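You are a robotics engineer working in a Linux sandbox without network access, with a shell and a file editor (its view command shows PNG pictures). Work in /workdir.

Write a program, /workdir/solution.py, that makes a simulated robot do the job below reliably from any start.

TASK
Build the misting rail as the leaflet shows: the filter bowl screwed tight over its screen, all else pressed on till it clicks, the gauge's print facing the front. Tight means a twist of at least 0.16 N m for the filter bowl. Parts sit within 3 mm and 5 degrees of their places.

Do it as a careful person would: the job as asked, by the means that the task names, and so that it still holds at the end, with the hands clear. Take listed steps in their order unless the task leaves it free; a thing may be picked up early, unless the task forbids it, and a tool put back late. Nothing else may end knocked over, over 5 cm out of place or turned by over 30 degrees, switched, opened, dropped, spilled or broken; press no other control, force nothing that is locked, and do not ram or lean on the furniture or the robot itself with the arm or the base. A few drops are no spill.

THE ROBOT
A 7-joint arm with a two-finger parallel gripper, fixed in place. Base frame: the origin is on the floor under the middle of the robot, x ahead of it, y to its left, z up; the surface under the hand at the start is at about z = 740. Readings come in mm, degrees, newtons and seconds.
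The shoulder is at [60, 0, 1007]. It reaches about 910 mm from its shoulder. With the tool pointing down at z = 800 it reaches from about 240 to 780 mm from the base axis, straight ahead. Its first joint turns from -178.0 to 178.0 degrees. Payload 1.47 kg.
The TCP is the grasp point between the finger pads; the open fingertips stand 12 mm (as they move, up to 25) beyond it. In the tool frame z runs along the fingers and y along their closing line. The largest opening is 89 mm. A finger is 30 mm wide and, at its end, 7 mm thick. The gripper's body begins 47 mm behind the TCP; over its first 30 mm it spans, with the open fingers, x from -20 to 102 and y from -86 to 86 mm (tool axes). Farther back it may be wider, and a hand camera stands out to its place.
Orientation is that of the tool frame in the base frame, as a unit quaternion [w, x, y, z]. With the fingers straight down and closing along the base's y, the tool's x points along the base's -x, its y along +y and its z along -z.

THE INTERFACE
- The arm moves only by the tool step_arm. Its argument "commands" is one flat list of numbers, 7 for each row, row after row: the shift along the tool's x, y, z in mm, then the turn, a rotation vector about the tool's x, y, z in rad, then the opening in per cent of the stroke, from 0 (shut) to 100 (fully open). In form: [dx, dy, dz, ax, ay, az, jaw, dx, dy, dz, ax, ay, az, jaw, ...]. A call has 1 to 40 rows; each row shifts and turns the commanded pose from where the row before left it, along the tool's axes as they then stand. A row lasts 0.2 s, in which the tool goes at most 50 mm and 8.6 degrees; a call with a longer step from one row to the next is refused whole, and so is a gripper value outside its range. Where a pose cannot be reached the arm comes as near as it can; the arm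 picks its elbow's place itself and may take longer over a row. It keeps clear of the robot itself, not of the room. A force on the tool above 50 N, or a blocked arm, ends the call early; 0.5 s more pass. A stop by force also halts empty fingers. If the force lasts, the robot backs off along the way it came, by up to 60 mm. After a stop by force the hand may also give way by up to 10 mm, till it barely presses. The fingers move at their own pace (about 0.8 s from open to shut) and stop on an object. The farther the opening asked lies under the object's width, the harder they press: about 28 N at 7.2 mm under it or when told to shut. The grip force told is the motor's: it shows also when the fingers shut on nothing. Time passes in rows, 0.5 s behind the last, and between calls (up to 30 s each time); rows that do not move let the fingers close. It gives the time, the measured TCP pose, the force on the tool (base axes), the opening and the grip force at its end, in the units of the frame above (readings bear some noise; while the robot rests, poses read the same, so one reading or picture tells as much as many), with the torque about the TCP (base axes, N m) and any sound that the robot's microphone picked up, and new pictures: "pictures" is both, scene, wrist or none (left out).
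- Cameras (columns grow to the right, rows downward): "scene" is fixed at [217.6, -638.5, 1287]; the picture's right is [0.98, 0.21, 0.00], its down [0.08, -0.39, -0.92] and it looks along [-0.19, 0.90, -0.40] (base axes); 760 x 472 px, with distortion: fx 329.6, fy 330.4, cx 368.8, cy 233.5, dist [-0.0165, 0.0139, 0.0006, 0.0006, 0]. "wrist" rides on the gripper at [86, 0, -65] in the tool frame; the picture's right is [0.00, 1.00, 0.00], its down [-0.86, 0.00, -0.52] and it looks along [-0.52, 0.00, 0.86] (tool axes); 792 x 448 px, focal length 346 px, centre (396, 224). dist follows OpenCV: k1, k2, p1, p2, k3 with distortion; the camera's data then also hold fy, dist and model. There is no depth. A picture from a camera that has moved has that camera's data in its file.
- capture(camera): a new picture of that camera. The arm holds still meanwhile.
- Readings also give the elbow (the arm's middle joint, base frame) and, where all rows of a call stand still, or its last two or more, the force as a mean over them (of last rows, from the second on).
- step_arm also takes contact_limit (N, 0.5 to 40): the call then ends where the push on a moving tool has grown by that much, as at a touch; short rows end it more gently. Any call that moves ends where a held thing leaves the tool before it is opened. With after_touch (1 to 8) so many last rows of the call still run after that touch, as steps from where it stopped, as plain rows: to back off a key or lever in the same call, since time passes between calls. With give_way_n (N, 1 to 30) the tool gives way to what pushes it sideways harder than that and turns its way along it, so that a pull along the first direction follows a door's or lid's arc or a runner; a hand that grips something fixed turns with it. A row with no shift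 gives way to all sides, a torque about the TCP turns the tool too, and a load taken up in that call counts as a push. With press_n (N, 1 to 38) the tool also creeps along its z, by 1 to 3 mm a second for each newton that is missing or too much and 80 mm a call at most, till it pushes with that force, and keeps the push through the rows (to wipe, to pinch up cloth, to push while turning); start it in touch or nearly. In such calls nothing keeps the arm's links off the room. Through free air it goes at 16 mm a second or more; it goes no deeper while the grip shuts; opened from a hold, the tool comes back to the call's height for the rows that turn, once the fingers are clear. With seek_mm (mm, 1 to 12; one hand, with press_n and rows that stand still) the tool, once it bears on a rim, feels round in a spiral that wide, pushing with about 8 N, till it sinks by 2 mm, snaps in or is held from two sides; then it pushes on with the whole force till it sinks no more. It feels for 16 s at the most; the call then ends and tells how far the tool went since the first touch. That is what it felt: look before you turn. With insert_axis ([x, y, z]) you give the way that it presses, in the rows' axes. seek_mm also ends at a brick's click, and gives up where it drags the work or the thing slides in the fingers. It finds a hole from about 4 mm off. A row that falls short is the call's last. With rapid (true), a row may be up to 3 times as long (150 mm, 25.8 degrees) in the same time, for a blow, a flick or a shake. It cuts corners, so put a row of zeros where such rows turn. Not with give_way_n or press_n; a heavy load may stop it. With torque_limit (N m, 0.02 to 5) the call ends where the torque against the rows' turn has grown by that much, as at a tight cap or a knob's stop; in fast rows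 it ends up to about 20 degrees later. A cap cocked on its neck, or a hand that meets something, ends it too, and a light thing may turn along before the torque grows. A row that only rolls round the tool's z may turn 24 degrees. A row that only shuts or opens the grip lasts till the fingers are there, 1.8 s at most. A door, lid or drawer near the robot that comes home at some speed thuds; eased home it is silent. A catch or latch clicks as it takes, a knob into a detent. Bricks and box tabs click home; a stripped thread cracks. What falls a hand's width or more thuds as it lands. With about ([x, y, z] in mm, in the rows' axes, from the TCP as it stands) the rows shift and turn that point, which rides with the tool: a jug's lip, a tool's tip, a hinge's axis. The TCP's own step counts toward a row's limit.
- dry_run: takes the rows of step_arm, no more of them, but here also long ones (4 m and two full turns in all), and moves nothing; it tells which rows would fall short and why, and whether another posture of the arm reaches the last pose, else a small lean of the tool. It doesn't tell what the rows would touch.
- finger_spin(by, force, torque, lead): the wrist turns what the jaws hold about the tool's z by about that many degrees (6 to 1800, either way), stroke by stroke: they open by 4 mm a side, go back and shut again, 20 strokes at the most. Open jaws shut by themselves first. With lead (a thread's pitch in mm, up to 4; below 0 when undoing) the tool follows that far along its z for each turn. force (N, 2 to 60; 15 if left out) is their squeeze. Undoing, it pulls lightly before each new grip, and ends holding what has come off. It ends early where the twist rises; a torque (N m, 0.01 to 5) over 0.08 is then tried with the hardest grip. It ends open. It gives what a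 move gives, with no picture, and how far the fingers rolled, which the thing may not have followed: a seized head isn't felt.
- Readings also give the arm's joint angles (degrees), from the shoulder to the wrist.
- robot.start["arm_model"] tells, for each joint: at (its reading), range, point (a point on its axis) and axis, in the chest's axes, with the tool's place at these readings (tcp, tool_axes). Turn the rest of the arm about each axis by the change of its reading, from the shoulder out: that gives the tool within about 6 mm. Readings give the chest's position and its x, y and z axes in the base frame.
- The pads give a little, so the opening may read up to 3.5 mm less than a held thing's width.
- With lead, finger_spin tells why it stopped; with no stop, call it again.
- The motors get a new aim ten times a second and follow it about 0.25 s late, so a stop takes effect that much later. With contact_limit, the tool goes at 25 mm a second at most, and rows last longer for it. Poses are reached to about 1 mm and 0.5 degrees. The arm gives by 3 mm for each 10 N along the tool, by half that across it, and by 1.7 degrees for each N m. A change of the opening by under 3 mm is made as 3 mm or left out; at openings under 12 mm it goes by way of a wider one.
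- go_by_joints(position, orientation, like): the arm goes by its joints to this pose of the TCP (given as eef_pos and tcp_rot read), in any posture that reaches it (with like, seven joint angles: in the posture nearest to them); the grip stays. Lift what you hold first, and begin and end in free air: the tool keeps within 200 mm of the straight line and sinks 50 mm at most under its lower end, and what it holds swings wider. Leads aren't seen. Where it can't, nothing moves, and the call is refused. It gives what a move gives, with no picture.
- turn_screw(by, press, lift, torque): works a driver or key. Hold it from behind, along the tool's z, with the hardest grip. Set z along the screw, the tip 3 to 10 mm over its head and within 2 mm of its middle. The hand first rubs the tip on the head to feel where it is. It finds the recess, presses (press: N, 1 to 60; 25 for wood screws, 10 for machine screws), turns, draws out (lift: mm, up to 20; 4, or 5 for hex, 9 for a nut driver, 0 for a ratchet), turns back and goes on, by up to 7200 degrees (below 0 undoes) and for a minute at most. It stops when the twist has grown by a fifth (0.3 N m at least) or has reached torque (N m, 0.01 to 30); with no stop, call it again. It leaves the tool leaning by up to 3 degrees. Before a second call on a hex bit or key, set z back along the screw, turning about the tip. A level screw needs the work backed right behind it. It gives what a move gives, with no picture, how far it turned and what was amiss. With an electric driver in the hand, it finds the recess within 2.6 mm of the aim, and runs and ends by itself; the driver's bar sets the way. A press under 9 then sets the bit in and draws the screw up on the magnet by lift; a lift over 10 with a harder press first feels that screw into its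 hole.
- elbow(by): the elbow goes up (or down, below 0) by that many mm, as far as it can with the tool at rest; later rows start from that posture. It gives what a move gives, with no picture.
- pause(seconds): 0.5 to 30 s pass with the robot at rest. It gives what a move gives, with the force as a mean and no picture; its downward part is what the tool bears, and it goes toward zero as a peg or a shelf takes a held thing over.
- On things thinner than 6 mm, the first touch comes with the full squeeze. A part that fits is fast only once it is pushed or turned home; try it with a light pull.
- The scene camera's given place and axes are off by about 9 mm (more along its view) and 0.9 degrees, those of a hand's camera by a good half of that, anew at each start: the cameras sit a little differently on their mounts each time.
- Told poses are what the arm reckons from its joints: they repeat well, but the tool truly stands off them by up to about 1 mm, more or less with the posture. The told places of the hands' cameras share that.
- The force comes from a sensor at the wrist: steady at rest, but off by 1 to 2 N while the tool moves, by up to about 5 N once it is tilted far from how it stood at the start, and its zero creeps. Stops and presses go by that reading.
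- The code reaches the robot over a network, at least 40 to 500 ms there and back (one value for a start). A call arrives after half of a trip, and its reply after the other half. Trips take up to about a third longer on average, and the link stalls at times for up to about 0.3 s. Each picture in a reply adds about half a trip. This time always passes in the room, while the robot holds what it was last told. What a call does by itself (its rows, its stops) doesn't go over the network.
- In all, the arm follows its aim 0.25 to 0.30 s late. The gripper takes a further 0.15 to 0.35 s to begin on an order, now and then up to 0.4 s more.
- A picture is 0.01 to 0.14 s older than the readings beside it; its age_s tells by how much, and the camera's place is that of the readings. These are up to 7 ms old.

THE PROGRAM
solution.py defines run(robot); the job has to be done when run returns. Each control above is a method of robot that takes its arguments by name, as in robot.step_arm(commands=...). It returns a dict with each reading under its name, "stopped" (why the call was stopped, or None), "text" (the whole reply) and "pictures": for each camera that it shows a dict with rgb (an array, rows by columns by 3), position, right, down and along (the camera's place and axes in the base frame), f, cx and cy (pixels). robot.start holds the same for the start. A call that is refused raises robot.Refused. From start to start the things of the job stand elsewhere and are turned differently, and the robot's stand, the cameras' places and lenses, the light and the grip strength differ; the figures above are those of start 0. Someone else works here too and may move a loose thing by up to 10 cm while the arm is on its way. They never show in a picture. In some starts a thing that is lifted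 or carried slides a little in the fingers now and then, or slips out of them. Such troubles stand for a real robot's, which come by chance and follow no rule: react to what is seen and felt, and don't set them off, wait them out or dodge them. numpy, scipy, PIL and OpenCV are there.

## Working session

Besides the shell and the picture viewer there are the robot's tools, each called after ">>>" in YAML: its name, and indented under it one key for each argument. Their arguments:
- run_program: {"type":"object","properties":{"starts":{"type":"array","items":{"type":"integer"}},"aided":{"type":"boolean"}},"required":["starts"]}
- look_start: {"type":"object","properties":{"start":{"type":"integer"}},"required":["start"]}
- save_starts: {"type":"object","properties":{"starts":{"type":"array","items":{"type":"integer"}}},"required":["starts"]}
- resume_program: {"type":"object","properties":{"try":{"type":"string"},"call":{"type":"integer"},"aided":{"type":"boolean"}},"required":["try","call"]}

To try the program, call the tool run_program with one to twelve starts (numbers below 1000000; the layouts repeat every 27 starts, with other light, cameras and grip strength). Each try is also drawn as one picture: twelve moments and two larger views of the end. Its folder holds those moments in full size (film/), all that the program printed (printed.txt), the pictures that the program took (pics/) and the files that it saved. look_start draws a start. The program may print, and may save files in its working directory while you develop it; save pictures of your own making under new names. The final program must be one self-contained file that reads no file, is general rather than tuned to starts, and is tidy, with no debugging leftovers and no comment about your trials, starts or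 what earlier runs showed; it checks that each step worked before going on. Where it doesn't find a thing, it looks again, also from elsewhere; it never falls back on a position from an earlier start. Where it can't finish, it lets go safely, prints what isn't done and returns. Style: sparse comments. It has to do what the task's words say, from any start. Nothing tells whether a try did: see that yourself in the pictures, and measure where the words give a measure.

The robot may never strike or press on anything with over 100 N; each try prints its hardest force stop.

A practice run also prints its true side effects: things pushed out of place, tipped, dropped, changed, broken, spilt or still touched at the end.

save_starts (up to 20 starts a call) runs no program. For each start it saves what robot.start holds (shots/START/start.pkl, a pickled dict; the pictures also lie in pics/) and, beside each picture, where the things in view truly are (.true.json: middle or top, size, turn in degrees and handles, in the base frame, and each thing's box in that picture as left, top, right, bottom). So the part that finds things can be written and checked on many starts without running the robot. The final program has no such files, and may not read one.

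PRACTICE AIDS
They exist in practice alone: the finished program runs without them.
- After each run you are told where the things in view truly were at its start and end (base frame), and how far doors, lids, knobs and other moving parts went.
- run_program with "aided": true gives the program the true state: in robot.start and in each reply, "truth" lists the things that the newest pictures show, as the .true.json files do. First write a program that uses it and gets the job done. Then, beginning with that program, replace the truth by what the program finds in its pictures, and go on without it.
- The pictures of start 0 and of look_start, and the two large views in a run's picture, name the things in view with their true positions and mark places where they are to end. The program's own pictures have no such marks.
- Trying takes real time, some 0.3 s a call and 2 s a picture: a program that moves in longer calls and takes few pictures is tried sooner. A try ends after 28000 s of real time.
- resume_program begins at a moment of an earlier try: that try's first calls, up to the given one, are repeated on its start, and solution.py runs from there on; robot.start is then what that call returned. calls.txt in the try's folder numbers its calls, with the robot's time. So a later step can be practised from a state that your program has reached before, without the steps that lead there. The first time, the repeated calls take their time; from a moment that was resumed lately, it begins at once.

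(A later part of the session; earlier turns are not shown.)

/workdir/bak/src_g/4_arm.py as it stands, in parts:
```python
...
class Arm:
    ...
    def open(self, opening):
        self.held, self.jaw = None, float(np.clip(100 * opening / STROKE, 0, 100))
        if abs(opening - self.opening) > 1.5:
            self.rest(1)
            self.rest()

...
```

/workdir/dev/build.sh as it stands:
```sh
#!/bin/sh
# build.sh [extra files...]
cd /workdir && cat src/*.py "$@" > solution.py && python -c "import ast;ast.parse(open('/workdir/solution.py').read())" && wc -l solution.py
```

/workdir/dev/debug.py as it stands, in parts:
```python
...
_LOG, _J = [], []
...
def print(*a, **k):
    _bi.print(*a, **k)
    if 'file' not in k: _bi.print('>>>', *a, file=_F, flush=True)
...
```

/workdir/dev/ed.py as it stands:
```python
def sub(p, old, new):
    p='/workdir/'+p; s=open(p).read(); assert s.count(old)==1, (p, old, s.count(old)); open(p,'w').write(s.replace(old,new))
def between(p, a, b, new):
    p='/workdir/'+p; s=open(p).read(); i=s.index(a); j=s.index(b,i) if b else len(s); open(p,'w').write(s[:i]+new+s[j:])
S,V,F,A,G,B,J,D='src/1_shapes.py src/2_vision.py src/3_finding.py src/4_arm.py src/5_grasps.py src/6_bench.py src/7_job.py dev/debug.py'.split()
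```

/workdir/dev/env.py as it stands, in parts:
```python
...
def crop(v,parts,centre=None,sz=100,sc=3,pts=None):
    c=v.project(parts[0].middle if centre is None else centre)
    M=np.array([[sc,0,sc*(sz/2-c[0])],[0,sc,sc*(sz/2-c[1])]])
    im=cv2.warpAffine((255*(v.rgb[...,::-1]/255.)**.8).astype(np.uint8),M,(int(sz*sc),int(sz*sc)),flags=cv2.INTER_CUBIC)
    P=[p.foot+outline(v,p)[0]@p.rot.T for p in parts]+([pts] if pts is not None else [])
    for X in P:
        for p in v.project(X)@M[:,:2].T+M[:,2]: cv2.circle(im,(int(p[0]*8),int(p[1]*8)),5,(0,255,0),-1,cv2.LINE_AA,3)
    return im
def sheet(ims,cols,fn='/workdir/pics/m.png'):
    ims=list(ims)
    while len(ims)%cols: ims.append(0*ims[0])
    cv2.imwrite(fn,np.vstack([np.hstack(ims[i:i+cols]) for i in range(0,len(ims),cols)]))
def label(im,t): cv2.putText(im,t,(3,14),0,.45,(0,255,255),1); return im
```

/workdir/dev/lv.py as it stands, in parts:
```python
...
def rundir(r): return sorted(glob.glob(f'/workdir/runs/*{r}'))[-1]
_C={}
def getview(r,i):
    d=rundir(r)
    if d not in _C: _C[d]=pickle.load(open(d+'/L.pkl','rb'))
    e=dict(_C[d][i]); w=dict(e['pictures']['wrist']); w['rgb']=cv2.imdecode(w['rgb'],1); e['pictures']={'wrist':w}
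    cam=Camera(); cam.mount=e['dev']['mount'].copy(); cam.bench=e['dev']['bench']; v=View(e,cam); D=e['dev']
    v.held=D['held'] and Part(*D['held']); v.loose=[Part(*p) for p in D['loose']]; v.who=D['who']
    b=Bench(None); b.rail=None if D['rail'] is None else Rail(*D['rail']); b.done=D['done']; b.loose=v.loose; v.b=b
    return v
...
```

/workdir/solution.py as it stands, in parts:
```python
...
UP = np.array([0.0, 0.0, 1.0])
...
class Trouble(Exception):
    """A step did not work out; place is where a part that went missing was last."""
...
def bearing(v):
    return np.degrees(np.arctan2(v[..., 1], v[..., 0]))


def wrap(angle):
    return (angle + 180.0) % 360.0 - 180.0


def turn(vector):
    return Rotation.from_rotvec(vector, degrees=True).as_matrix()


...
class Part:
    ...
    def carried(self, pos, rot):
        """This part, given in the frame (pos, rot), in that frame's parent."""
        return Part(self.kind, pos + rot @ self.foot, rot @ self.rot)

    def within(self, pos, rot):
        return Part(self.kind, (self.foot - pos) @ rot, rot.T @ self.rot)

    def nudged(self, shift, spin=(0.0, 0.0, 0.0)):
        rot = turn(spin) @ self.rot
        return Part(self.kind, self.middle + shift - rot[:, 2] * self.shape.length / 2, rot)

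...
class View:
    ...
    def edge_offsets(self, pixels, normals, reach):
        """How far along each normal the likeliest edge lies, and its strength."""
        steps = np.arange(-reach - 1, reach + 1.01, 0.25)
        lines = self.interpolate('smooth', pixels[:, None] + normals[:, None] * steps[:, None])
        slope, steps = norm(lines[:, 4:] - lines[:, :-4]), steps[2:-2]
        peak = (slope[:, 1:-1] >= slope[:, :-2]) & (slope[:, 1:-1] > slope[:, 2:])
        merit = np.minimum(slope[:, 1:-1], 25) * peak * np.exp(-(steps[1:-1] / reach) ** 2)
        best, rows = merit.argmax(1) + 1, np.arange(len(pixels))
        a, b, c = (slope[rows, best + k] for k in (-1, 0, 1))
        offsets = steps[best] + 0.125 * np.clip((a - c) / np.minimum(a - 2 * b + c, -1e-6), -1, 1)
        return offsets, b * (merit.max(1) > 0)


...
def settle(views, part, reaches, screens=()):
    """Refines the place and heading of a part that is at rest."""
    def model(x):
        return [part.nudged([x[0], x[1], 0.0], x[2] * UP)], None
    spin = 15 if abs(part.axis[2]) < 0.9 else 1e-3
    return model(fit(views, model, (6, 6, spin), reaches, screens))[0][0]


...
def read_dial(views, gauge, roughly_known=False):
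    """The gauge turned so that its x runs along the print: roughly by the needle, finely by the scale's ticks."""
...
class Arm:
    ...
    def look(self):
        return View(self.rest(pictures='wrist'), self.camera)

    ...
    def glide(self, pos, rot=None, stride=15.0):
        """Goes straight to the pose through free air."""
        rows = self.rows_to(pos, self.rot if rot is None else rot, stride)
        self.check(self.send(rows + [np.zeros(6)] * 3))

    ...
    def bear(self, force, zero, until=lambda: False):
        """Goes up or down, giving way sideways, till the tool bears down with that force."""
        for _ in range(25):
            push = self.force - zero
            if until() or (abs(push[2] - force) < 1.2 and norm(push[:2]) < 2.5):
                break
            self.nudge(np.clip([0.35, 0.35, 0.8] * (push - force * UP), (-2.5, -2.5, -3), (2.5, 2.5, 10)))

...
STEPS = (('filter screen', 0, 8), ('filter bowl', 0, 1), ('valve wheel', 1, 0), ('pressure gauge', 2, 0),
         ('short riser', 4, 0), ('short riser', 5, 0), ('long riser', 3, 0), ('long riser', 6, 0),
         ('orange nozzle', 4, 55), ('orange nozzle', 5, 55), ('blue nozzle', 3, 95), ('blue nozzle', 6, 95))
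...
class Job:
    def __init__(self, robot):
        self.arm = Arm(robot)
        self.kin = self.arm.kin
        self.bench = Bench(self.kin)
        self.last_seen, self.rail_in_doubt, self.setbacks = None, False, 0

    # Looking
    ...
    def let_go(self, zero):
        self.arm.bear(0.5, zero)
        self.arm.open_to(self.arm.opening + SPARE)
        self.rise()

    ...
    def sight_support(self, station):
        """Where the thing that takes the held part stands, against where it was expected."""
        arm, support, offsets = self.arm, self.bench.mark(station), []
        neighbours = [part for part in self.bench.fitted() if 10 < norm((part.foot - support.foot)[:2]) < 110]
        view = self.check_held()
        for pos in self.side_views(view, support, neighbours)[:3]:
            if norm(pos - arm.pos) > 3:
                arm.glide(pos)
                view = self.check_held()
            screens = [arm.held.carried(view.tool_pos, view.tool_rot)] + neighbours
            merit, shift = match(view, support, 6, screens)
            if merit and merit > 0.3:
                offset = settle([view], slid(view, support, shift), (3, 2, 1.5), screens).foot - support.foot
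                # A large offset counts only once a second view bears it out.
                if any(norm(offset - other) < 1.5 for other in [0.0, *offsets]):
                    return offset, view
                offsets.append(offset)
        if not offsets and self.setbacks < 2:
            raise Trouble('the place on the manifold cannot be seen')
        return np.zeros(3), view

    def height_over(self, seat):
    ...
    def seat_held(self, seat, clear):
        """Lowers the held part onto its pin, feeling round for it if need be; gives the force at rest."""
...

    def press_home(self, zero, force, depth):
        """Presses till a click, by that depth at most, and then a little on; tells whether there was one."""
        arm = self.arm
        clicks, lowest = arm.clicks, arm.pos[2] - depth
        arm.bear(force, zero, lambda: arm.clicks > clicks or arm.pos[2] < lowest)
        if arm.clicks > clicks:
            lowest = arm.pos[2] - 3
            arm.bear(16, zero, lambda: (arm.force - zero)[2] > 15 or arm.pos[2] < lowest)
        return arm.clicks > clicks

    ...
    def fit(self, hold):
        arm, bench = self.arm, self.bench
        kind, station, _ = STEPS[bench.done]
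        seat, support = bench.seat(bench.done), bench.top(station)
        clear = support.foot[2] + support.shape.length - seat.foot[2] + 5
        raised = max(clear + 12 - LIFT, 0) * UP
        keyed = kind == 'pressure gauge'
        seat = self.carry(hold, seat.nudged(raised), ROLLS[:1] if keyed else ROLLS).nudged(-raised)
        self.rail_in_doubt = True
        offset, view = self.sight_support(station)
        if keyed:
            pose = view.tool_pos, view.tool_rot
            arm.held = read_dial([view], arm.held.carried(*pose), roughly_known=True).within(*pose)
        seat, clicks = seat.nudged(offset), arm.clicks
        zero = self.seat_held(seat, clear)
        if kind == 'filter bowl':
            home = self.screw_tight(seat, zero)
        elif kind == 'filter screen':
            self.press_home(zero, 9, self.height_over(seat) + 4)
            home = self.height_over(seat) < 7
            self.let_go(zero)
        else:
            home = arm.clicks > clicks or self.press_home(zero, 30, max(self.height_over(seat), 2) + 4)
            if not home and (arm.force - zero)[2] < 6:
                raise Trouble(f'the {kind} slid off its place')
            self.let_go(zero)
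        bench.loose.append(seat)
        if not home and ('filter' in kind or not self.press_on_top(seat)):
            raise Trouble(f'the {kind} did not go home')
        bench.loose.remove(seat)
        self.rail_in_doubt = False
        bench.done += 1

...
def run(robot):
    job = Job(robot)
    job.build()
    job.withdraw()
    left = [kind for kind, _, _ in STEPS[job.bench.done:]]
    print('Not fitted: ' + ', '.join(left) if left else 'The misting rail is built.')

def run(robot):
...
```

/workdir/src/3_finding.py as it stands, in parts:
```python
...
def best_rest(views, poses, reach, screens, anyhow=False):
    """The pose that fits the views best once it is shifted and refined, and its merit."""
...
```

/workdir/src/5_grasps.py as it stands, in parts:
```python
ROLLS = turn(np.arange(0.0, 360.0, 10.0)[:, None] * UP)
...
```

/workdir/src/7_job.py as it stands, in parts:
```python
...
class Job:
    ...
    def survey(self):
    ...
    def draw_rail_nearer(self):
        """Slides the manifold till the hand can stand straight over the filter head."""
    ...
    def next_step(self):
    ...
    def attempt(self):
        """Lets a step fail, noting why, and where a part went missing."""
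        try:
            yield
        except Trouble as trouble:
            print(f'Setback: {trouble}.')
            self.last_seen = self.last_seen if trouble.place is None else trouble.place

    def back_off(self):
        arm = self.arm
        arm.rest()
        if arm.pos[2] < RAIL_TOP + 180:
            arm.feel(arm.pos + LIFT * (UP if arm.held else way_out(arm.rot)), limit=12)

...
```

>>> resume_program:
  try: "runs/064_start309"
  call: 286

```text
start 309: the program ran to its end; ended at 595 s after 11 calls; force stops 0; side effects: mr gauge is still touched; picture: runs/069_start309/film.png
truly, at the start (base frame, mm): mist manifold middle [671.0, 325.0, 768.0], turned -83.0 degrees; filter screen middle [414.0, 510.0, 757.0], turned 158.0 degrees; filter bowl middle [594.0, 602.0, 759.0], turned 20.0 degrees; valve wheel middle [553.0, 444.0, 753.0], turned -168.0 degrees; pressure gauge middle [490.0, 515.0, 755.0], turned -161.0 degrees; long riser middle [428.0, 368.0, 808.0], turned -102.0 degrees; blue nozzle middle [490.0, 232.0, 750.0], turned 91.0 degrees; short riser middle [401.0, 239.0, 788.0], turned -102.0 degrees; orange nozzle middle [542.0, 249.0, 750.0], turned 32.0 degrees; short riser middle [410.0, 282.0, 788.0], turned -102.0 degrees; orange nozzle middle [582.0, -9.0, 750.0], turned 94.0 degrees; long riser middle [419.0, 325.0, 808.0], turned -102.0 degrees; blue nozzle middle [501.0, 4.0, 750.0], turned -105.0 degrees; peg strip middle [414.0, 303.0, 753.0], turned -102.0 degrees
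truly, at the end (base frame, mm): mist manifold middle [643.0, 275.0, 768.0], turned -83.0 degrees; filter screen middle [625.0, 407.0, 801.0], turned 132.0 degrees; filter bowl middle [626.0, 406.0, 804.0], turned -164.0 degrees; valve wheel middle [633.0, 352.0, 789.0], turned 129.0 degrees; pressure gauge middle [640.0, 297.0, 791.0], turned -83.0 degrees; long riser middle [428.0, 368.0, 808.0], turned -102.0 degrees; blue nozzle middle [490.0, 232.0, 750.0], turned 91.0 degrees; short riser middle [401.0, 239.0, 788.0], turned -102.0 degrees; orange nozzle middle [542.0, 249.0, 750.0], turned 32.0 degrees; short riser middle [410.0, 282.0, 788.0], turned -102.0 degrees; orange nozzle middle [582.0, -9.0, 750.0], turned 94.0 degrees; long riser middle [419.0, 325.0, 808.0], turned -102.0 degrees; blue nozzle middle [501.0, 4.0, 750.0], turned -105.0 degrees; peg strip middle [414.0, 303.0, 753.0], turned -102.0 degrees; misting rail leaflet middle [880.0, 221.0, 873.0], turned -87.0 degrees
now dial -78.0 hand 96.6 z 810.3 F [ 2.47 -0.65 -0.02] M [0.03, -0.32, -0.02] 39.7
turned None None dial -79.5 hand 95.1 z 810.3 F [ 3.27 -0.45 -0.07] M [-0.07, -0.23, 0.05] 39.7
turned None None dial -81.1 hand 93.0 z 810.3 F [ 3.3  -0.67 -0.09] M [-0.01, -0.27, 0.05] 39.7
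turned None None dial -83.2 hand 91.0 z 810.3 F [ 3.27 -0.57 -0.17] M [-0.02, -0.27, 0.06] 39.7
```

```bash
cd /workdir && cat > /tmp/e3.py <<'EOF'
exec(open('/workdir/dev/ed.py').read())
sub(J, "        self.last_seen, self.rail_in_doubt, self.setbacks = None, False, 0\n",
       "        self.last_seen, self.setbacks = None, 0\n        self.rail_in_doubt = self.dial_askew = False\n")
sub(J, "                    return offset, view\n", "                    return offset\n")
sub(J, "        return np.zeros(3), view\n", "        return np.zeros(3)\n")
sub(J, """        offset, view = self.sight_support(station)
        if keyed:
            pose = view.tool_pos, view.tool_rot
            arm.held = read_dial([view], arm.held.carried(*pose), roughly_known=True).within(*pose)
        seat, clicks = seat.nudged(offset), arm.clicks
        zero = self.seat_held(seat, clear)
""", """        seat, clicks = seat.nudged(self.sight_support(station)), arm.clicks
        zero = self.seat_held(seat, clear)
        if keyed:
            self.square_dial(seat, zero)
""")
sub(J, """                raise Trouble(f'the {kind} slid off its place')
            self.let_go(zero)
""", """                raise Trouble(f'the {kind} slid off its place')
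            if keyed:
                self.square_dial(seat, zero)
            self.let_go(zero)
""")
sub(J, """    def press_home(self, zero, force, depth):
""", '''    def square_dial(self, seat, zero):
        """Turns the held gauge on its pin till its print faces the front."""
        arm = self.arm
        for _ in range(4):
            view = arm.look()
            gauge = settle([view], arm.held.carried(arm.pos, arm.rot), (3, 2, 1.5))
            gauge = read_dial([view], gauge, roughly_known=True)
            off = wrap(bearing(seat.rot[:, 0]) - bearing(gauge.rot[:, 0]))
            arm.held, self.dial_askew = gauge.within(arm.pos, arm.rot), abs(off) > 4
            if abs(off) < 1.8:
                break
            arm.bear(4, zero)
            foot, back = arm.held.carried(arm.pos, arm.rot).foot, turn(np.clip(off, -8, 8) * UP)
            arm.glide(foot + back @ (arm.pos - foot), back @ arm.rot)

    def press_home(self, zero, force, depth):
''')
sub(J, """    left = [kind for kind, _, _ in STEPS[job.bench.done:]]
    print('Not fitted: ' + ', '.join(left) if left else 'The misting rail is built.')
""", """    left = [f'fitting the {kind}' for kind, _, _ in STEPS[job.bench.done:]]
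    if job.dial_askew:
        left.append("turning the gauge's print to the front")
    print('Not done: ' + ', '.join(left) if left else 'The misting rail is built.')
""")
EOF
python3 /tmp/e3.py && dev/build.sh && awk 'length>120' solution.py; grep -h "LANDED pressure" runs/0[456]*/log.txt | awk '{print $6}' | sort | uniq -c; grep -l "LANDED pressure gauge lean -\?[1-9]" runs/0[3456]*/log.txt | while read f; do echo $f $(grep -h "LANDED pressure" $f | awk '{print $6}'); done | tail -30; cat dev/x6.py | head -40
```

```text
2244 solution.py
     51 -0
     59 0
      3 1
      8 15
runs/038_start13/log.txt 15
runs/046_start210/log.txt 15
runs/049_start235/log.txt 1
runs/052_start237/log.txt 15
runs/055_start254/log.txt 1
runs/055_start256/log.txt 15
runs/056_start264/log.txt 15
runs/059_start283/log.txt 15
runs/060_start287/log.txt 1
runs/060_start291/log.txt 15
runs/061_start291/log.txt 15
runs/064_start310/log.txt 15

_sv = Job.survey
def _sv2(self):
    _sv(self); p = self.bench.rail.pose
    far = self.kin.radius(self.bench.rail.stations[0].foot) > 690
    out = heading(bearing(self.bench.rail.origin))
    d = (42 * heading(p[2]) * np.sign(heading(p[2]) @ out) if p[1] > 300 else 30 * out + [0, 40, 8]) if far else np.array([-50., 55, -10])
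    self.bench.rail = Rail(*(p + d)); _say('TEST rail off by', d)
Job.survey = _sv2
_fit = Job.fit
def _fit2(self, hold):
    _fit(self, hold)
    self.locate_rail()
    v = [self.arm.look()]
    v = self.look_at([self.bench.mark(1).middle], 200, self.bench.solids())
    _say('TEST head with screen on', rate(v, self.bench.rail.stations[0])); self.setbacks = 99; raise Trouble('TEST end')
Job.fit = _fit2
```

```bash
cd /workdir && cat > dev/x7.py <<'EOF'

_sv = Job.survey
_rng = np.random.default_rng()
def _sv2(self):
    _sv(self); self.draw_rail_nearer(); self.bench.done = 3
    self.want = _rng.choice([-30, -15, 15, 30, 45, 60])
Job.survey = _sv2
_fc = fitting_cost
def fitting_cost(hold):
    return _fc(hold) + abs(hold.lean - _J[0].want) / 5 if hasattr(_J[0], 'want') else _fc(hold)
_carry = Job.carry
def _c2(self, hold, goal, rolls=ROLLS):
    r = _carry(self, hold, goal, rolls)
    if len(rolls) == 1:
        h = self.arm.held; e = _rng.uniform(3, 8) * _rng.choice([-1, 1]); self.arm.held = h.nudged(0.0, e * h.axis); print('TEST twist', round(e, 1), 'lean', round(hold.lean), 'want', self.want)
    return r
Job.carry = _c2
_fit = Job.fit
def _fit2(self, hold):
    _fit(self, hold); self.setbacks = 99; raise Trouble('TEST end')
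Job.fit = _fit2
def build(self):
    with self.attempt():
        self.survey()
        for _ in range(4):
            if self.bench.done == 3:
                with self.attempt(): self.next_step()
                self.back_off()
Job.build = build
def withdraw(self): self.bench.done = 12
Job.withdraw = withdraw
EOF
dev/build.sh dev/debug.py dev/x7.py
```

```text
2400 solution.py
```

>>> run_program:
  starts: [309,310,283,312,313,311]

```text
start 309: the program ran to its end; ended at 236 s after 123 calls; force stops 0; side effects: none; picture: runs/070_start309/film.png
truly, at the start (base frame, mm): mist manifold middle [671.0, 325.0, 768.0], turned -83.0 degrees; filter screen middle [414.0, 510.0, 757.0], turned 158.0 degrees; filter bowl middle [594.0, 602.0, 759.0], turned 20.0 degrees; valve wheel middle [553.0, 444.0, 753.0], turned -168.0 degrees; pressure gauge middle [490.0, 515.0, 755.0], turned -161.0 degrees; long riser middle [428.0, 368.0, 808.0], turned -102.0 degrees; blue nozzle middle [490.0, 232.0, 750.0], turned 91.0 degrees; short riser middle [401.0, 239.0, 788.0], turned -102.0 degrees; orange nozzle middle [542.0, 249.0, 750.0], turned 32.0 degrees; short riser middle [410.0, 282.0, 788.0], turned -102.0 degrees; orange nozzle middle [582.0, -9.0, 750.0], turned 94.0 degrees; long riser middle [419.0, 325.0, 808.0], turned -102.0 degrees; blue nozzle middle [501.0, 4.0, 750.0], turned -105.0 degrees; peg strip middle [414.0, 303.0, 753.0], turned -102.0 degrees
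truly, at the end (base frame, mm): mist manifold middle [643.0, 274.0, 768.0], turned -83.0 degrees; filter screen middle [414.0, 510.0, 757.0], turned 158.0 degrees; filter bowl middle [594.0, 602.0, 759.0], turned 20.0 degrees; valve wheel middle [553.0, 444.0, 753.0], turned -168.0 degrees; pressure gauge middle [641.0, 296.0, 791.0], turned -83.0 degrees; long riser middle [428.0, 368.0, 808.0], turned -102.0 degrees; blue nozzle middle [490.0, 232.0, 750.0], turned 91.0 degrees; short riser middle [401.0, 239.0, 788.0], turned -102.0 degrees; orange nozzle middle [542.0, 249.0, 750.0], turned 32.0 degrees; short riser middle [410.0, 282.0, 788.0], turned -102.0 degrees; orange nozzle middle [582.0, -9.0, 750.0], turned 94.0 degrees; long riser middle [419.0, 325.0, 808.0], turned -102.0 degrees; blue nozzle middle [501.0, 4.0, 750.0], turned -105.0 degrees; misting rail leaflet middle [880.0, 221.0, 873.0], turned -87.0 degrees; peg strip middle [414.0, 303.0, 753.0], turned -102.0 degrees
TEST twist 3.0 lean -15 want -15
Setback: TEST end.
The misting rail is built.

start 310: the program ran to its end; ended at 189 s after 99 calls; force stops 0; side effects: none; picture: runs/070_start310/film.png
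truly, at the start (base frame, mm): mist manifold middle [728.0, 108.0, 768.0], turned -86.0 degrees; filter screen middle [625.0, 455.0, 757.0], turned -82.0 degrees; filter bowl middle [682.0, 614.0, 767.0], turned -89.0 degrees; valve wheel middle [672.0, 474.0, 753.0], turned 165.0 degrees; pressure gauge middle [522.0, 548.0, 755.0], turned 20.0 degrees; long riser middle [616.0, 339.0, 808.0], turned -127.0 degrees; blue nozzle middle [570.0, 83.0, 750.0], turned -112.0 degrees; short riser middle [537.0, 234.0, 788.0], turned -127.0 degrees; orange nozzle middle [530.0, 155.0, 750.0], turned 109.0 degrees; short riser middle [564.0, 269.0, 788.0], turned -127.0 degrees; orange nozzle middle [521.0, 66.0, 750.0], turned 92.0 degrees; long riser middle [590.0, 304.0, 808.0], turned -127.0 degrees; blue nozzle middle [606.0, 24.0, 750.0], turned 3.0 degrees; peg strip middle [577.0, 287.0, 753.0], turned -127.0 degrees
truly, at the end (base frame, mm): mist manifold middle [728.0, 108.0, 768.0], turned -86.0 degrees; filter screen middle [625.0, 455.0, 757.0], turned -82.0 degrees; filter bowl middle [682.0, 614.0, 767.0], turned -89.0 degrees; valve wheel middle [672.0, 474.0, 753.0], turned 165.0 degrees; pressure gauge middle [727.0, 130.0, 791.0], turned -85.0 degrees; long riser middle [616.0, 339.0, 808.0], turned -127.0 degrees; blue nozzle middle [570.0, 83.0, 750.0], turned -112.0 degrees; short riser middle [537.0, 234.0, 788.0], turned -127.0 degrees; orange nozzle middle [530.0, 155.0, 750.0], turned 109.0 degrees; short riser middle [564.0, 269.0, 788.0], turned -127.0 degrees; orange nozzle middle [521.0, 66.0, 750.0], turned 92.0 degrees; long riser middle [590.0, 304.0, 808.0], turned -127.0 degrees; blue nozzle middle [606.0, 24.0, 750.0], turned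 3.0 degrees; misting rail leaflet middle [929.0, 250.0, 873.0], turned -86.0 degrees; peg strip middle [577.0, 287.0, 753.0], turned -127.0 degrees; stock orchid middle [1009.0, -159.0, 858.0], turned -70.0 degrees
TEST twist 4.7 lean -15 want -15
Setback: TEST end.
The misting rail is built.

start 283: the program ran to its end; ended at 189 s after 94 calls; force stops 0; side effects: none; picture: runs/070_start283/film.png
truly, at the start (base frame, mm): mist manifold middle [728.0, 108.0, 768.0], turned -86.0 degrees; filter screen middle [625.0, 455.0, 757.0], turned -82.0 degrees; filter bowl middle [682.0, 614.0, 767.0], turned -89.0 degrees; valve wheel middle [672.0, 474.0, 753.0], turned 165.0 degrees; pressure gauge middle [522.0, 548.0, 755.0], turned 20.0 degrees; long riser middle [616.0, 339.0, 808.0], turned -127.0 degrees; blue nozzle middle [570.0, 83.0, 750.0], turned -112.0 degrees; short riser middle [537.0, 234.0, 788.0], turned -127.0 degrees; orange nozzle middle [530.0, 155.0, 750.0], turned 109.0 degrees; short riser middle [564.0, 269.0, 788.0], turned -127.0 degrees; orange nozzle middle [521.0, 66.0, 750.0], turned 92.0 degrees; long riser middle [590.0, 304.0, 808.0], turned -127.0 degrees; blue nozzle middle [606.0, 24.0, 750.0], turned 3.0 degrees
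truly, at the end (base frame, mm): mist manifold middle [728.0, 108.0, 768.0], turned -86.0 degrees; filter screen middle [625.0, 455.0, 757.0], turned -82.0 degrees; filter bowl middle [682.0, 614.0, 767.0], turned -89.0 degrees; valve wheel middle [672.0, 474.0, 753.0], turned 165.0 degrees; pressure gauge middle [727.0, 130.0, 791.0], turned -86.0 degrees; long riser middle [616.0, 339.0, 808.0], turned -127.0 degrees; blue nozzle middle [570.0, 83.0, 750.0], turned -112.0 degrees; short riser middle [537.0, 234.0, 788.0], turned -127.0 degrees; orange nozzle middle [530.0, 155.0, 750.0], turned 109.0 degrees; short riser middle [564.0, 269.0, 788.0], turned -127.0 degrees; orange nozzle middle [521.0, 66.0, 750.0], turned 92.0 degrees; long riser middle [590.0, 304.0, 808.0], turned -127.0 degrees; blue nozzle middle [606.0, 24.0, 750.0], turned 3.0 degrees; misting rail leaflet middle [929.0, 250.0, 873.0], turned -86.0 degrees; peg strip middle [577.0, 287.0, 753.0], turned -127.0 degrees; stock orchid middle [1009.0, -159.0, 858.0], turned -70.0 degrees
TEST twist 5.0 lean -15 want -30
Setback: TEST end.
The misting rail is built.

start 312: the program ran to its end; ended at 220 s after 118 calls; force stops 0; side effects: none; picture: runs/070_start312/film.png
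truly, at the start (base frame, mm): mist manifold middle [666.0, 78.0, 768.0], turned 97.0 degrees; filter screen middle [662.0, 475.0, 757.0], turned 73.0 degrees; filter bowl middle [601.0, 431.0, 767.0], turned -84.0 degrees; valve wheel middle [698.0, 354.0, 753.0], turned -119.0 degrees; pressure gauge middle [613.0, 355.0, 755.0], turned 42.0 degrees; long riser middle [465.0, 215.0, 808.0], turned -92.0 degrees; blue nozzle middle [523.0, 269.0, 750.0], turned 27.0 degrees; short riser middle [460.0, 83.0, 788.0], turned -92.0 degrees; orange nozzle middle [485.0, -53.0, 750.0], turned 172.0 degrees; short riser middle [462.0, 127.0, 788.0], turned -92.0 degrees; orange nozzle middle [417.0, -8.0, 750.0], turned -77.0 degrees; long riser middle [463.0, 171.0, 808.0], turned -92.0 degrees; blue nozzle middle [576.0, 196.0, 750.0], turned 99.0 degrees; peg strip middle [462.0, 149.0, 753.0], turned -92.0 degrees
truly, at the end (base frame, mm): mist manifold middle [666.0, 79.0, 768.0], turned 97.0 degrees; filter screen middle [662.0, 475.0, 757.0], turned 73.0 degrees; filter bowl middle [601.0, 431.0, 767.0], turned -84.0 degrees; valve wheel middle [698.0, 354.0, 753.0], turned -119.0 degrees; pressure gauge middle [668.0, 57.0, 791.0], turned 97.0 degrees; long riser middle [465.0, 215.0, 808.0], turned -92.0 degrees; blue nozzle middle [523.0, 269.0, 750.0], turned 27.0 degrees; short riser middle [460.0, 83.0, 788.0], turned -92.0 degrees; orange nozzle middle [485.0, -53.0, 750.0], turned 172.0 degrees; short riser middle [462.0, 127.0, 788.0], turned -92.0 degrees; orange nozzle middle [417.0, -8.0, 750.0], turned -77.0 degrees; long riser middle [463.0, 171.0, 808.0], turned -92.0 degrees; blue nozzle middle [576.0, 196.0, 750.0], turned 99.0 degrees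; misting rail leaflet middle [887.0, 201.0, 873.0], turned -83.0 degrees; peg strip middle [462.0, 149.0, 753.0], turned -92.0 degrees; stock orchid middle [959.0, -259.0, 858.0], turned -70.0 degrees
TEST twist 4.8 lean 30 want 60
Setback: TEST end.
Not done: turning the gauge's print to the front

start 313: the program ran to its end; ended at 194 s after 98 calls; force stops 0; side effects: none; picture: runs/070_start313/film.png
truly, at the start (base frame, mm): mist manifold middle [608.0, 194.0, 768.0], turned -102.0 degrees; filter screen middle [405.0, 380.0, 757.0], turned -87.0 degrees; filter bowl middle [601.0, 456.0, 767.0], turned -117.0 degrees; valve wheel middle [446.0, 208.0, 753.0], turned 57.0 degrees; pressure gauge middle [466.0, 352.0, 755.0], turned 126.0 degrees; long riser middle [411.0, 119.0, 808.0], turned -96.0 degrees; blue nozzle middle [595.0, -78.0, 750.0], turned 67.0 degrees; short riser middle [397.0, -12.0, 788.0], turned -96.0 degrees; orange nozzle middle [470.0, -11.0, 750.0], turned 114.0 degrees; short riser middle [402.0, 31.0, 788.0], turned -96.0 degrees; orange nozzle middle [471.0, -127.0, 750.0], turned -31.0 degrees; long riser middle [407.0, 75.0, 808.0], turned -96.0 degrees; blue nozzle middle [453.0, -75.0, 750.0], turned 162.0 degrees; pale slat middle [573.0, -445.0, 747.0], turned 1.0 degrees; pale slat middle [573.0, -495.0, 747.0], turned -1.0 degrees; peg strip middle [404.0, 53.0, 753.0], turned -96.0 degrees
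truly, at the end (base frame, mm): mist manifold middle [608.0, 194.0, 768.0], turned -102.0 degrees; filter screen middle [405.0, 380.0, 757.0], turned -87.0 degrees; filter bowl middle [601.0, 456.0, 767.0], turned -117.0 degrees; valve wheel middle [446.0, 208.0, 753.0], turned 57.0 degrees; pressure gauge middle [613.0, 216.0, 791.0], turned -103.0 degrees; long riser middle [411.0, 119.0, 808.0], turned -96.0 degrees; blue nozzle middle [595.0, -78.0, 750.0], turned 67.0 degrees; short riser middle [397.0, -12.0, 788.0], turned -96.0 degrees; orange nozzle middle [470.0, -11.0, 750.0], turned 114.0 degrees; short riser middle [402.0, 31.0, 788.0], turned -96.0 degrees; orange nozzle middle [471.0, -127.0, 750.0], turned -31.0 degrees; long riser middle [407.0, 75.0, 808.0], turned -96.0 degrees; blue nozzle middle [453.0, -75.0, 750.0], turned 162.0 degrees; misting rail leaflet middle [835.0, 188.0, 873.0], turned -96.0 degrees; peg strip middle [404.0, 53.0, 753.0], turned -96.0 degrees; stock orchid middle [912.0, 511.0, 858.0], turned 10.0 degrees
TEST twist -3.6 lean 45 want 60
Setback: TEST end.
The misting rail is built.

start 311: the program ran to its end; ended at 219 s after 113 calls; force stops 0; side effects: none; picture: runs/070_start311/film.png
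truly, at the start (base frame, mm): mist manifold middle [704.0, 158.0, 768.0], turned -94.0 degrees; filter screen middle [623.0, 333.0, 757.0], turned -24.0 degrees; filter bowl middle [644.0, 419.0, 759.0], turned 78.0 degrees; valve wheel middle [582.0, 151.0, 753.0], turned 158.0 degrees; pressure gauge middle [521.0, 266.0, 755.0], turned -22.0 degrees; long riser middle [513.0, 176.0, 808.0], turned -89.0 degrees; blue nozzle middle [591.0, 17.0, 750.0], turned 103.0 degrees; short riser middle [515.0, 44.0, 788.0], turned -89.0 degrees; orange nozzle middle [508.0, -156.0, 750.0], turned 128.0 degrees; short riser middle [515.0, 88.0, 788.0], turned -89.0 degrees; orange nozzle middle [497.0, -105.0, 750.0], turned -85.0 degrees; long riser middle [514.0, 132.0, 808.0], turned -89.0 degrees; blue nozzle middle [440.0, 33.0, 750.0], turned -168.0 degrees; peg strip middle [514.0, 110.0, 753.0], turned -89.0 degrees
truly, at the end (base frame, mm): mist manifold middle [687.0, 154.0, 768.0], turned -94.0 degrees; filter screen middle [623.0, 333.0, 757.0], turned -24.0 degrees; filter bowl middle [644.0, 419.0, 759.0], turned 78.0 degrees; valve wheel middle [582.0, 151.0, 753.0], turned 158.0 degrees; pressure gauge middle [689.0, 176.0, 791.0], turned -94.0 degrees; long riser middle [513.0, 176.0, 808.0], turned -89.0 degrees; blue nozzle middle [591.0, 17.0, 750.0], turned 103.0 degrees; short riser middle [515.0, 44.0, 788.0], turned -89.0 degrees; orange nozzle middle [508.0, -156.0, 750.0], turned 128.0 degrees; short riser middle [515.0, 88.0, 788.0], turned -89.0 degrees; orange nozzle middle [497.0, -105.0, 750.0], turned -85.0 degrees; long riser middle [514.0, 132.0, 808.0], turned -89.0 degrees; blue nozzle middle [440.0, 33.0, 750.0], turned -168.0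 degrees; peg strip middle [514.0, 110.0, 753.0], turned -89.0 degrees; misting rail leaflet middle [918.0, 128.0, 873.0], turned -93.0 degrees
TEST twist 3.6 lean 45 want 60
Setback: TEST end.
The misting rail is built.
```

```bash
cd /workdir && for d in $(ls -d runs/070_*); do echo $d; grep -h "dial\|TEST twist\|LANDED pressure\|snap\|Setback" $d/log.txt | cut -c1-150; done
```

```text
runs/070_start283
[112]   dial 20.0 (was 0.0)
>>> TEST twist 5.0 lean -15 want -30
[164]   dial -90.2 (was -85.7)
[167]   dial -85.7 (was -85.7)
[173]    ! snap None
[174]   dial -85.7 (was -85.7)
[180]   LANDED pressure gauge lean -15 err x 1.3 y 0.2 z -0.1
>>> Setback: TEST end.
runs/070_start309
[178]   dial -161.0 (was 0.0)
>>> TEST twist 3.0 lean -15 want -15
[212]   dial -85.6 (was -82.6)
[215]   dial -83.0 (was -83.0)
[220]    ! snap None
[221]   dial -82.9 (was -82.9)
[226]   LANDED pressure gauge lean -15 err x 2.0 y 0.2 z -0.4
>>> Setback: TEST end.
runs/070_start310
[107]   dial 20.0 (was -0.0)
>>> TEST twist 4.7 lean -15 want -15
[164]   dial -91.1 (was -86.1)
[168]   dial -85.5 (was -85.5)
[173]    ! snap None
[174]   dial -85.6 (was -85.6)
[179]   LANDED pressure gauge lean -15 err x 2.8 y 0.4 z -1.1
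>>> Setback: TEST end.
runs/070_start311
[153]   dial -21.5 (was 0.0)
>>> TEST twist 3.6 lean 45 want 60
[192]   dial -97.1 (was -93.6)
[196]   dial -94.2 (was -94.2)
[201]    ! snap None
[202]   dial -94.1 (was -94.1)
[209]   LANDED pressure gauge lean 45 err x -0.1 y 0.3 z -0.4
>>> Setback: TEST end.
runs/070_start312
[110]   dial 41.5 (was 0.0)
>>> TEST twist 4.8 lean 30 want 60
[172]   dial 87.2 (was 96.7)
[178]   dial 117.4 (was 95.4)
[181]   dial 110.0 (was 109.5)
[184]   dial 101.8 (was 101.8)
[189]    ! snap None
[192]   dial 75.8 (was 96.8)
[198]   dial 81.0 (was 83.5)
[203]   dial 85.4 (was 89.4)
[206]   dial 89.8 (was 93.3)
[209]   LANDED pressure gauge lean 31 err x -0.4 y 0.9 z 5.2
>>> Setback: TEST end.
runs/070_start313
[112]   dial 125.5 (was 0.0)
>>> TEST twist -3.6 lean 45 want 60
[172]   dial -98.1 (was -102.6)
[174]   dial -102.5 (was -102.5)
[178]    ! snap None
[179]   dial -102.5 (was -102.5)
[184]   LANDED pressure gauge lean 45 err x 0.7 y -0.0 z -0.6
>>> Setback: TEST end.
```

```bash
cd /workdir && grep -A22 "plan (pressure" runs/070_start312/log.txt | cut -c1-180; python3 - <<'EOF'
import sys; sys.argv=['x']
exec(open('/workdir/dev/lv.py').read().split("if __name__")[0])
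r='070_start312'; getview(r,0); L=_C[rundir(r)]; ims=[]
for i,e in enumerate(L):
    if e['dev']['held']:
        v=getview(r,i); g=v.held.carried(v.tool_pos,v.tool_rot); print(i,e['dev']['who'][-2],g.foot,g.axis,v.b.seat(3).foot)
        ims.append(label(crop(v,[g],sz=200,sc=1.8),f'{i}'))
sheet(ims[:10],5)
EOF
```

```text
[110] plan (pressure gauge@[612.  354.4 740. ] pressure gauge@[667.5  55.8 776. ] ()) -> (hold(30,w40,c0.8) . . None)  2s
[119] sight  -> (0.86 pressure gauge@[611.6 354.1 740. ]) #23 
[130]   shut 40.0
>>> TEST twist 4.8 lean 30 want 60
[137]   held #24 n1 m0.26 dmid(tool) [0. 0. 0.] tip 0.0
[140]   held #25 n1 m0.41 dmid(tool) [-3.9 -0.6  8.1] tip 1.1
[144]   held #26 n2 m0.44 dmid(tool) [-4.4 -0.7  8.6] tip 1.3
[147] sight_support  -> [ 0.2 -0.4  0. ]  2s
[154]   feel True left [-0.2  0.1 22.1] F [-0.6 -0.3 -0.8]
[162]   bear 5: moved [ 0.2  1.  -8.1] F [-1.1  0.2  5. ] 8s
[164]   bear 0: moved [-0.5  0.1  0.1] F [2.  0.9 0. ] 1s
[171] caught  -> True z 784.1 
[172]   dial 87.2 (was 96.7)
[175]   bear 4: moved [ 0.8  0.  -0.1] F [0.1 0.1 4.7] 3s
[178]   dial 117.4 (was 95.4)
[178]   bear 4: moved [0. 0. 0.] F [ 0.6 -0.1  4.4] 0s
[181]   dial 110.0 (was 109.5)
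[181]   bear 4: moved [0. 0. 0.] F [ 0.3 -0.1  4.4] 0s
[184]   dial 101.8 (was 101.8)
[184]   bear 4: moved [0. 0. 0.] F [-0.8  0.   4.3] 0s
[185]   press from depth allowance 11.8
[189]    ! snap None
[189]   bear 30: moved [-0.2 -0.5 -1.6] F [-3.  -0.  14.1] 4s
24 check_held [667.46  56.31 821.26] [-0.   -0.01  1.  ] [667.53  55.8  776.  ]
25 check_held [671.32  26.16 821.65] [-0.   -0.01  1.  ] [667.53  55.8  776.  ]
26 check_held [700.52  30.16 831.15] [-0.   -0.01  1.  ] [667.53  55.8  776.  ]
27 square_dial [666.84  56.63 784.07] [-0. -0.  1.] [667.53  55.8  776.  ]
28 square_dial [667.62  56.16 783.88] [ 0. -0.  1.] [667.53  55.8  776.  ]
29 square_dial [667.61  55.94 783.88] [ 0. -0.  1.] [667.53  55.8  776.  ]
30 square_dial [667.36  56.22 783.77] [ 0. -0.  1.] [667.53  55.8  776.  ]
31 square_dial [667.58  55.45 781.98] [-0.01 -0.    1.  ] [667.53  55.8  776.  ]
32 square_dial [668.45  55.56 781.87] [-0.01 -0.    1.  ] [667.53  55.8  776.  ]
33 square_dial [668.07  56.48 781.5 ] [-0.   -0.01  1.  ] [667.53  55.8  776.  ]
34 square_dial [668.56  56.23 781.28] [ 0. -0.  1.] [667.53  55.8  776.  ]
```

View /workdir/pics/m.png

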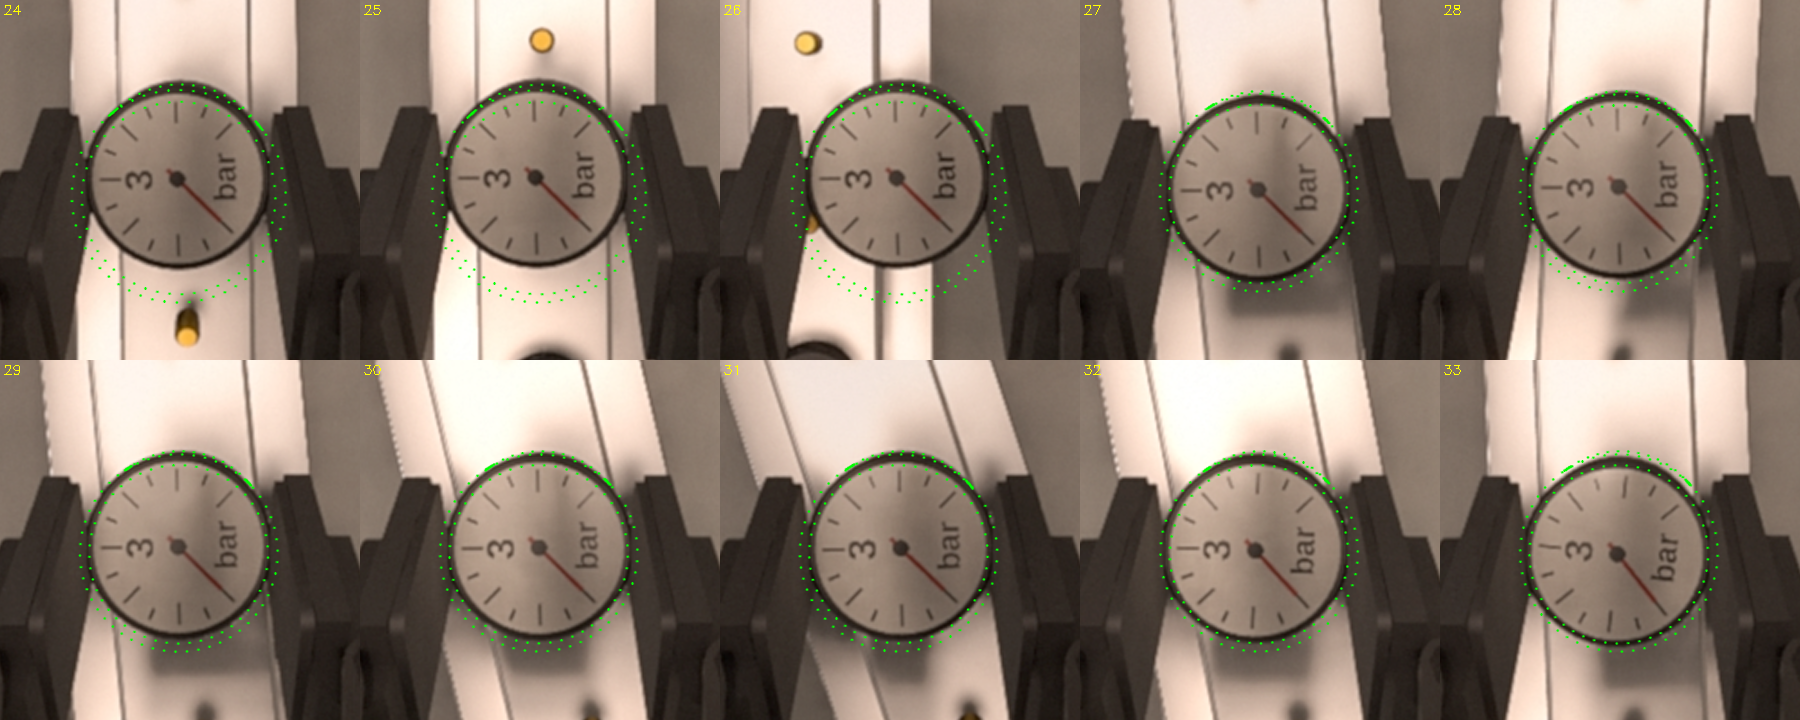

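```bash
cd /workdir && cat > dev/t43.py <<'EOF'
exec(open('/workdir/dev/lv.py').read().split("if __name__")[0])
ims=[]
for d in sorted(glob.glob('/workdir/runs/'+sys.argv[1]+'_*')):
  r=d.split('/')[-1]; getview(r,0); L=_C[d]
  for i,e in enumerate(L):
    if 'square_dial' in e['dev']['who']:
        v=getview(r,i); seat=v.b.seat(3); s=''
        for off in ([0,0,1],[0,0,0],[0,0,3],[2,-2,1],[-2,2,1]):
            m,g=best_rest([v],[seat.nudged(np.array(off,float))],5,[])
            dd=read_dial([v],g,True); s+=f' {m:.2f}/{wrap(bearing(dd.rot[:,0])-bearing(seat.rot[:,0])):5.1f}'
            if off==[0,0,1]: g0=g
        print(r,i,s,'hand',round(wrap(2*(bearing(v.tool_rot[:,1])-bearing(seat.rot[:,1])))/2,1),g0.foot-seat.foot)
        ims.append(label(crop(v,[g0],sz=200,sc=1.2),f'{r[-3:]} {i}'))
sheet(ims[:24],6)
EOF
python3 dev/t43.py 070
```

```text
070_start283 25  0.64/ -4.5 0.61/ -5.0 0.53/ -3.0 0.64/ -4.5 0.64/ -4.5 hand 35.3 [0.74 0.51 1.  ]
070_start283 26  0.63/ -0.0 0.60/ -1.0 0.52/  3.0 0.63/ -0.0 0.63/ -0.0 hand 39.8 [0.99 0.44 1.  ]
070_start283 27  0.61/  0.5 0.64/  0.0 0.45/  4.5 0.61/  0.5 0.60/  0.5 hand 39.8 [-0.66  0.87  1.  ]
070_start309 27  0.61/ -2.5 0.57/ -2.5 0.43/ 13.5 0.61/ -2.5 0.61/ -2.5 hand -2.8 [0.48 0.16 1.  ]
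070_start309 28  0.61/  0.0 0.55/ -0.0 0.47/ -5.0 0.61/  0.0 0.61/  0.0 hand -0.2 [0.47 0.15 1.  ]
070_start309 29  0.54/ -0.5 0.62/  0.0 0.37/ -6.0 0.55/ -0.5 0.54/ -0.5 hand -0.1 [-0.21 -1.69  1.  ]
070_start310 25  0.56/ -5.0 0.56/ -5.5 0.44/ -3.0 0.56/ -5.0 0.56/ -5.0 hand 34.9 [ 0.35 -0.01  1.  ]
070_start310 26  0.51/  0.5 0.49/  0.5 0.40/-17.0 0.50/  0.5 0.51/  0.5 hand 40.5 [-0.21 -0.34  1.  ]
070_start310 27  0.48/  2.5 0.54/  1.0 0.37/  5.5 0.48/  2.0 0.49/  2.5 hand 40.4 [-0.94  1.15  1.  ]
070_start311 28  0.85/ -3.0 0.85/ -3.0 0.76/ -3.5 0.85/ -3.0 0.85/ -3.0 hand -3.2 [ 0.35 -0.4   1.  ]
070_start311 29  0.79/  0.0 0.79/ -0.0 0.72/ -0.5 0.79/  0.0 0.79/  0.0 hand -0.3 [ 0.07 -0.3   1.  ]
070_start311 30  0.78/  0.0 0.82/  0.0 0.68/ -3.5 0.78/  0.0 0.78/  0.0 hand -0.2 [ 0.15 -0.32  1.  ]
070_start312 27  0.54/ -5.0 0.53/ -5.0 0.50/ -5.0 0.54/ -5.0 0.54/ -5.0 hand -5.1 [-1.    0.03  1.  ]
070_start312 28  0.56/  3.5 0.57/  3.5 0.52/  3.0 0.56/  3.5 0.56/  3.5 hand 3.1 [0.03 0.3  1.  ]
070_start312 29  0.58/ -4.5 0.58/ -4.5 0.54/ -4.5 0.58/ -4.5 0.58/ -4.5 hand -4.8 [-0.05  0.08  1.  ]
070_start312 30  0.61/-13.0 0.59/-13.0 0.59/-13.0 0.61/-13.0 0.61/-13.0 hand -13.0 [-0.23  0.17  1.  ]
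070_start312 31  0.50/-17.5 0.52/-17.5 0.44/-18.5 0.50/-17.5 0.50/-17.5 hand -18.0 [ 0.25 -0.4   1.  ]
070_start312 32  0.58/-13.0 0.59/-13.0 0.52/-14.5 0.58/-13.0 0.58/-13.0 hand -10.3 [-0.17 -0.55  1.  ]
070_start312 33  0.52/ -9.0 0.56/ -9.0 0.47/-10.5 0.52/ -9.0 0.52/ -9.0 hand -1.9 [ 0.13 -0.49  1.  ]
070_start312 34  0.62/ -4.5 0.64/ -4.5 0.56/ -6.0 0.62/ -4.5 0.62/ -4.5 hand 6.0 [ 0.35 -0.2   1.  ]
070_start313 26  0.75/  4.0 0.76/  4.0 0.72/  3.5 0.75/  4.0 0.75/  4.0 hand 23.3 [ 0.38 -0.57  1.  ]
070_start313 27  0.75/ -0.5 0.75/ -0.0 0.70/ -0.5 0.75/ -0.5 0.75/ -0.5 hand 18.9 [-0.35 -0.86  1.  ]
070_start313 28  0.73/  0.0 0.73/ -0.0 0.62/  1.0 0.73/  0.0 0.73/  0.0 hand 18.9 [ 0.17 -0.94  1.  ]
```

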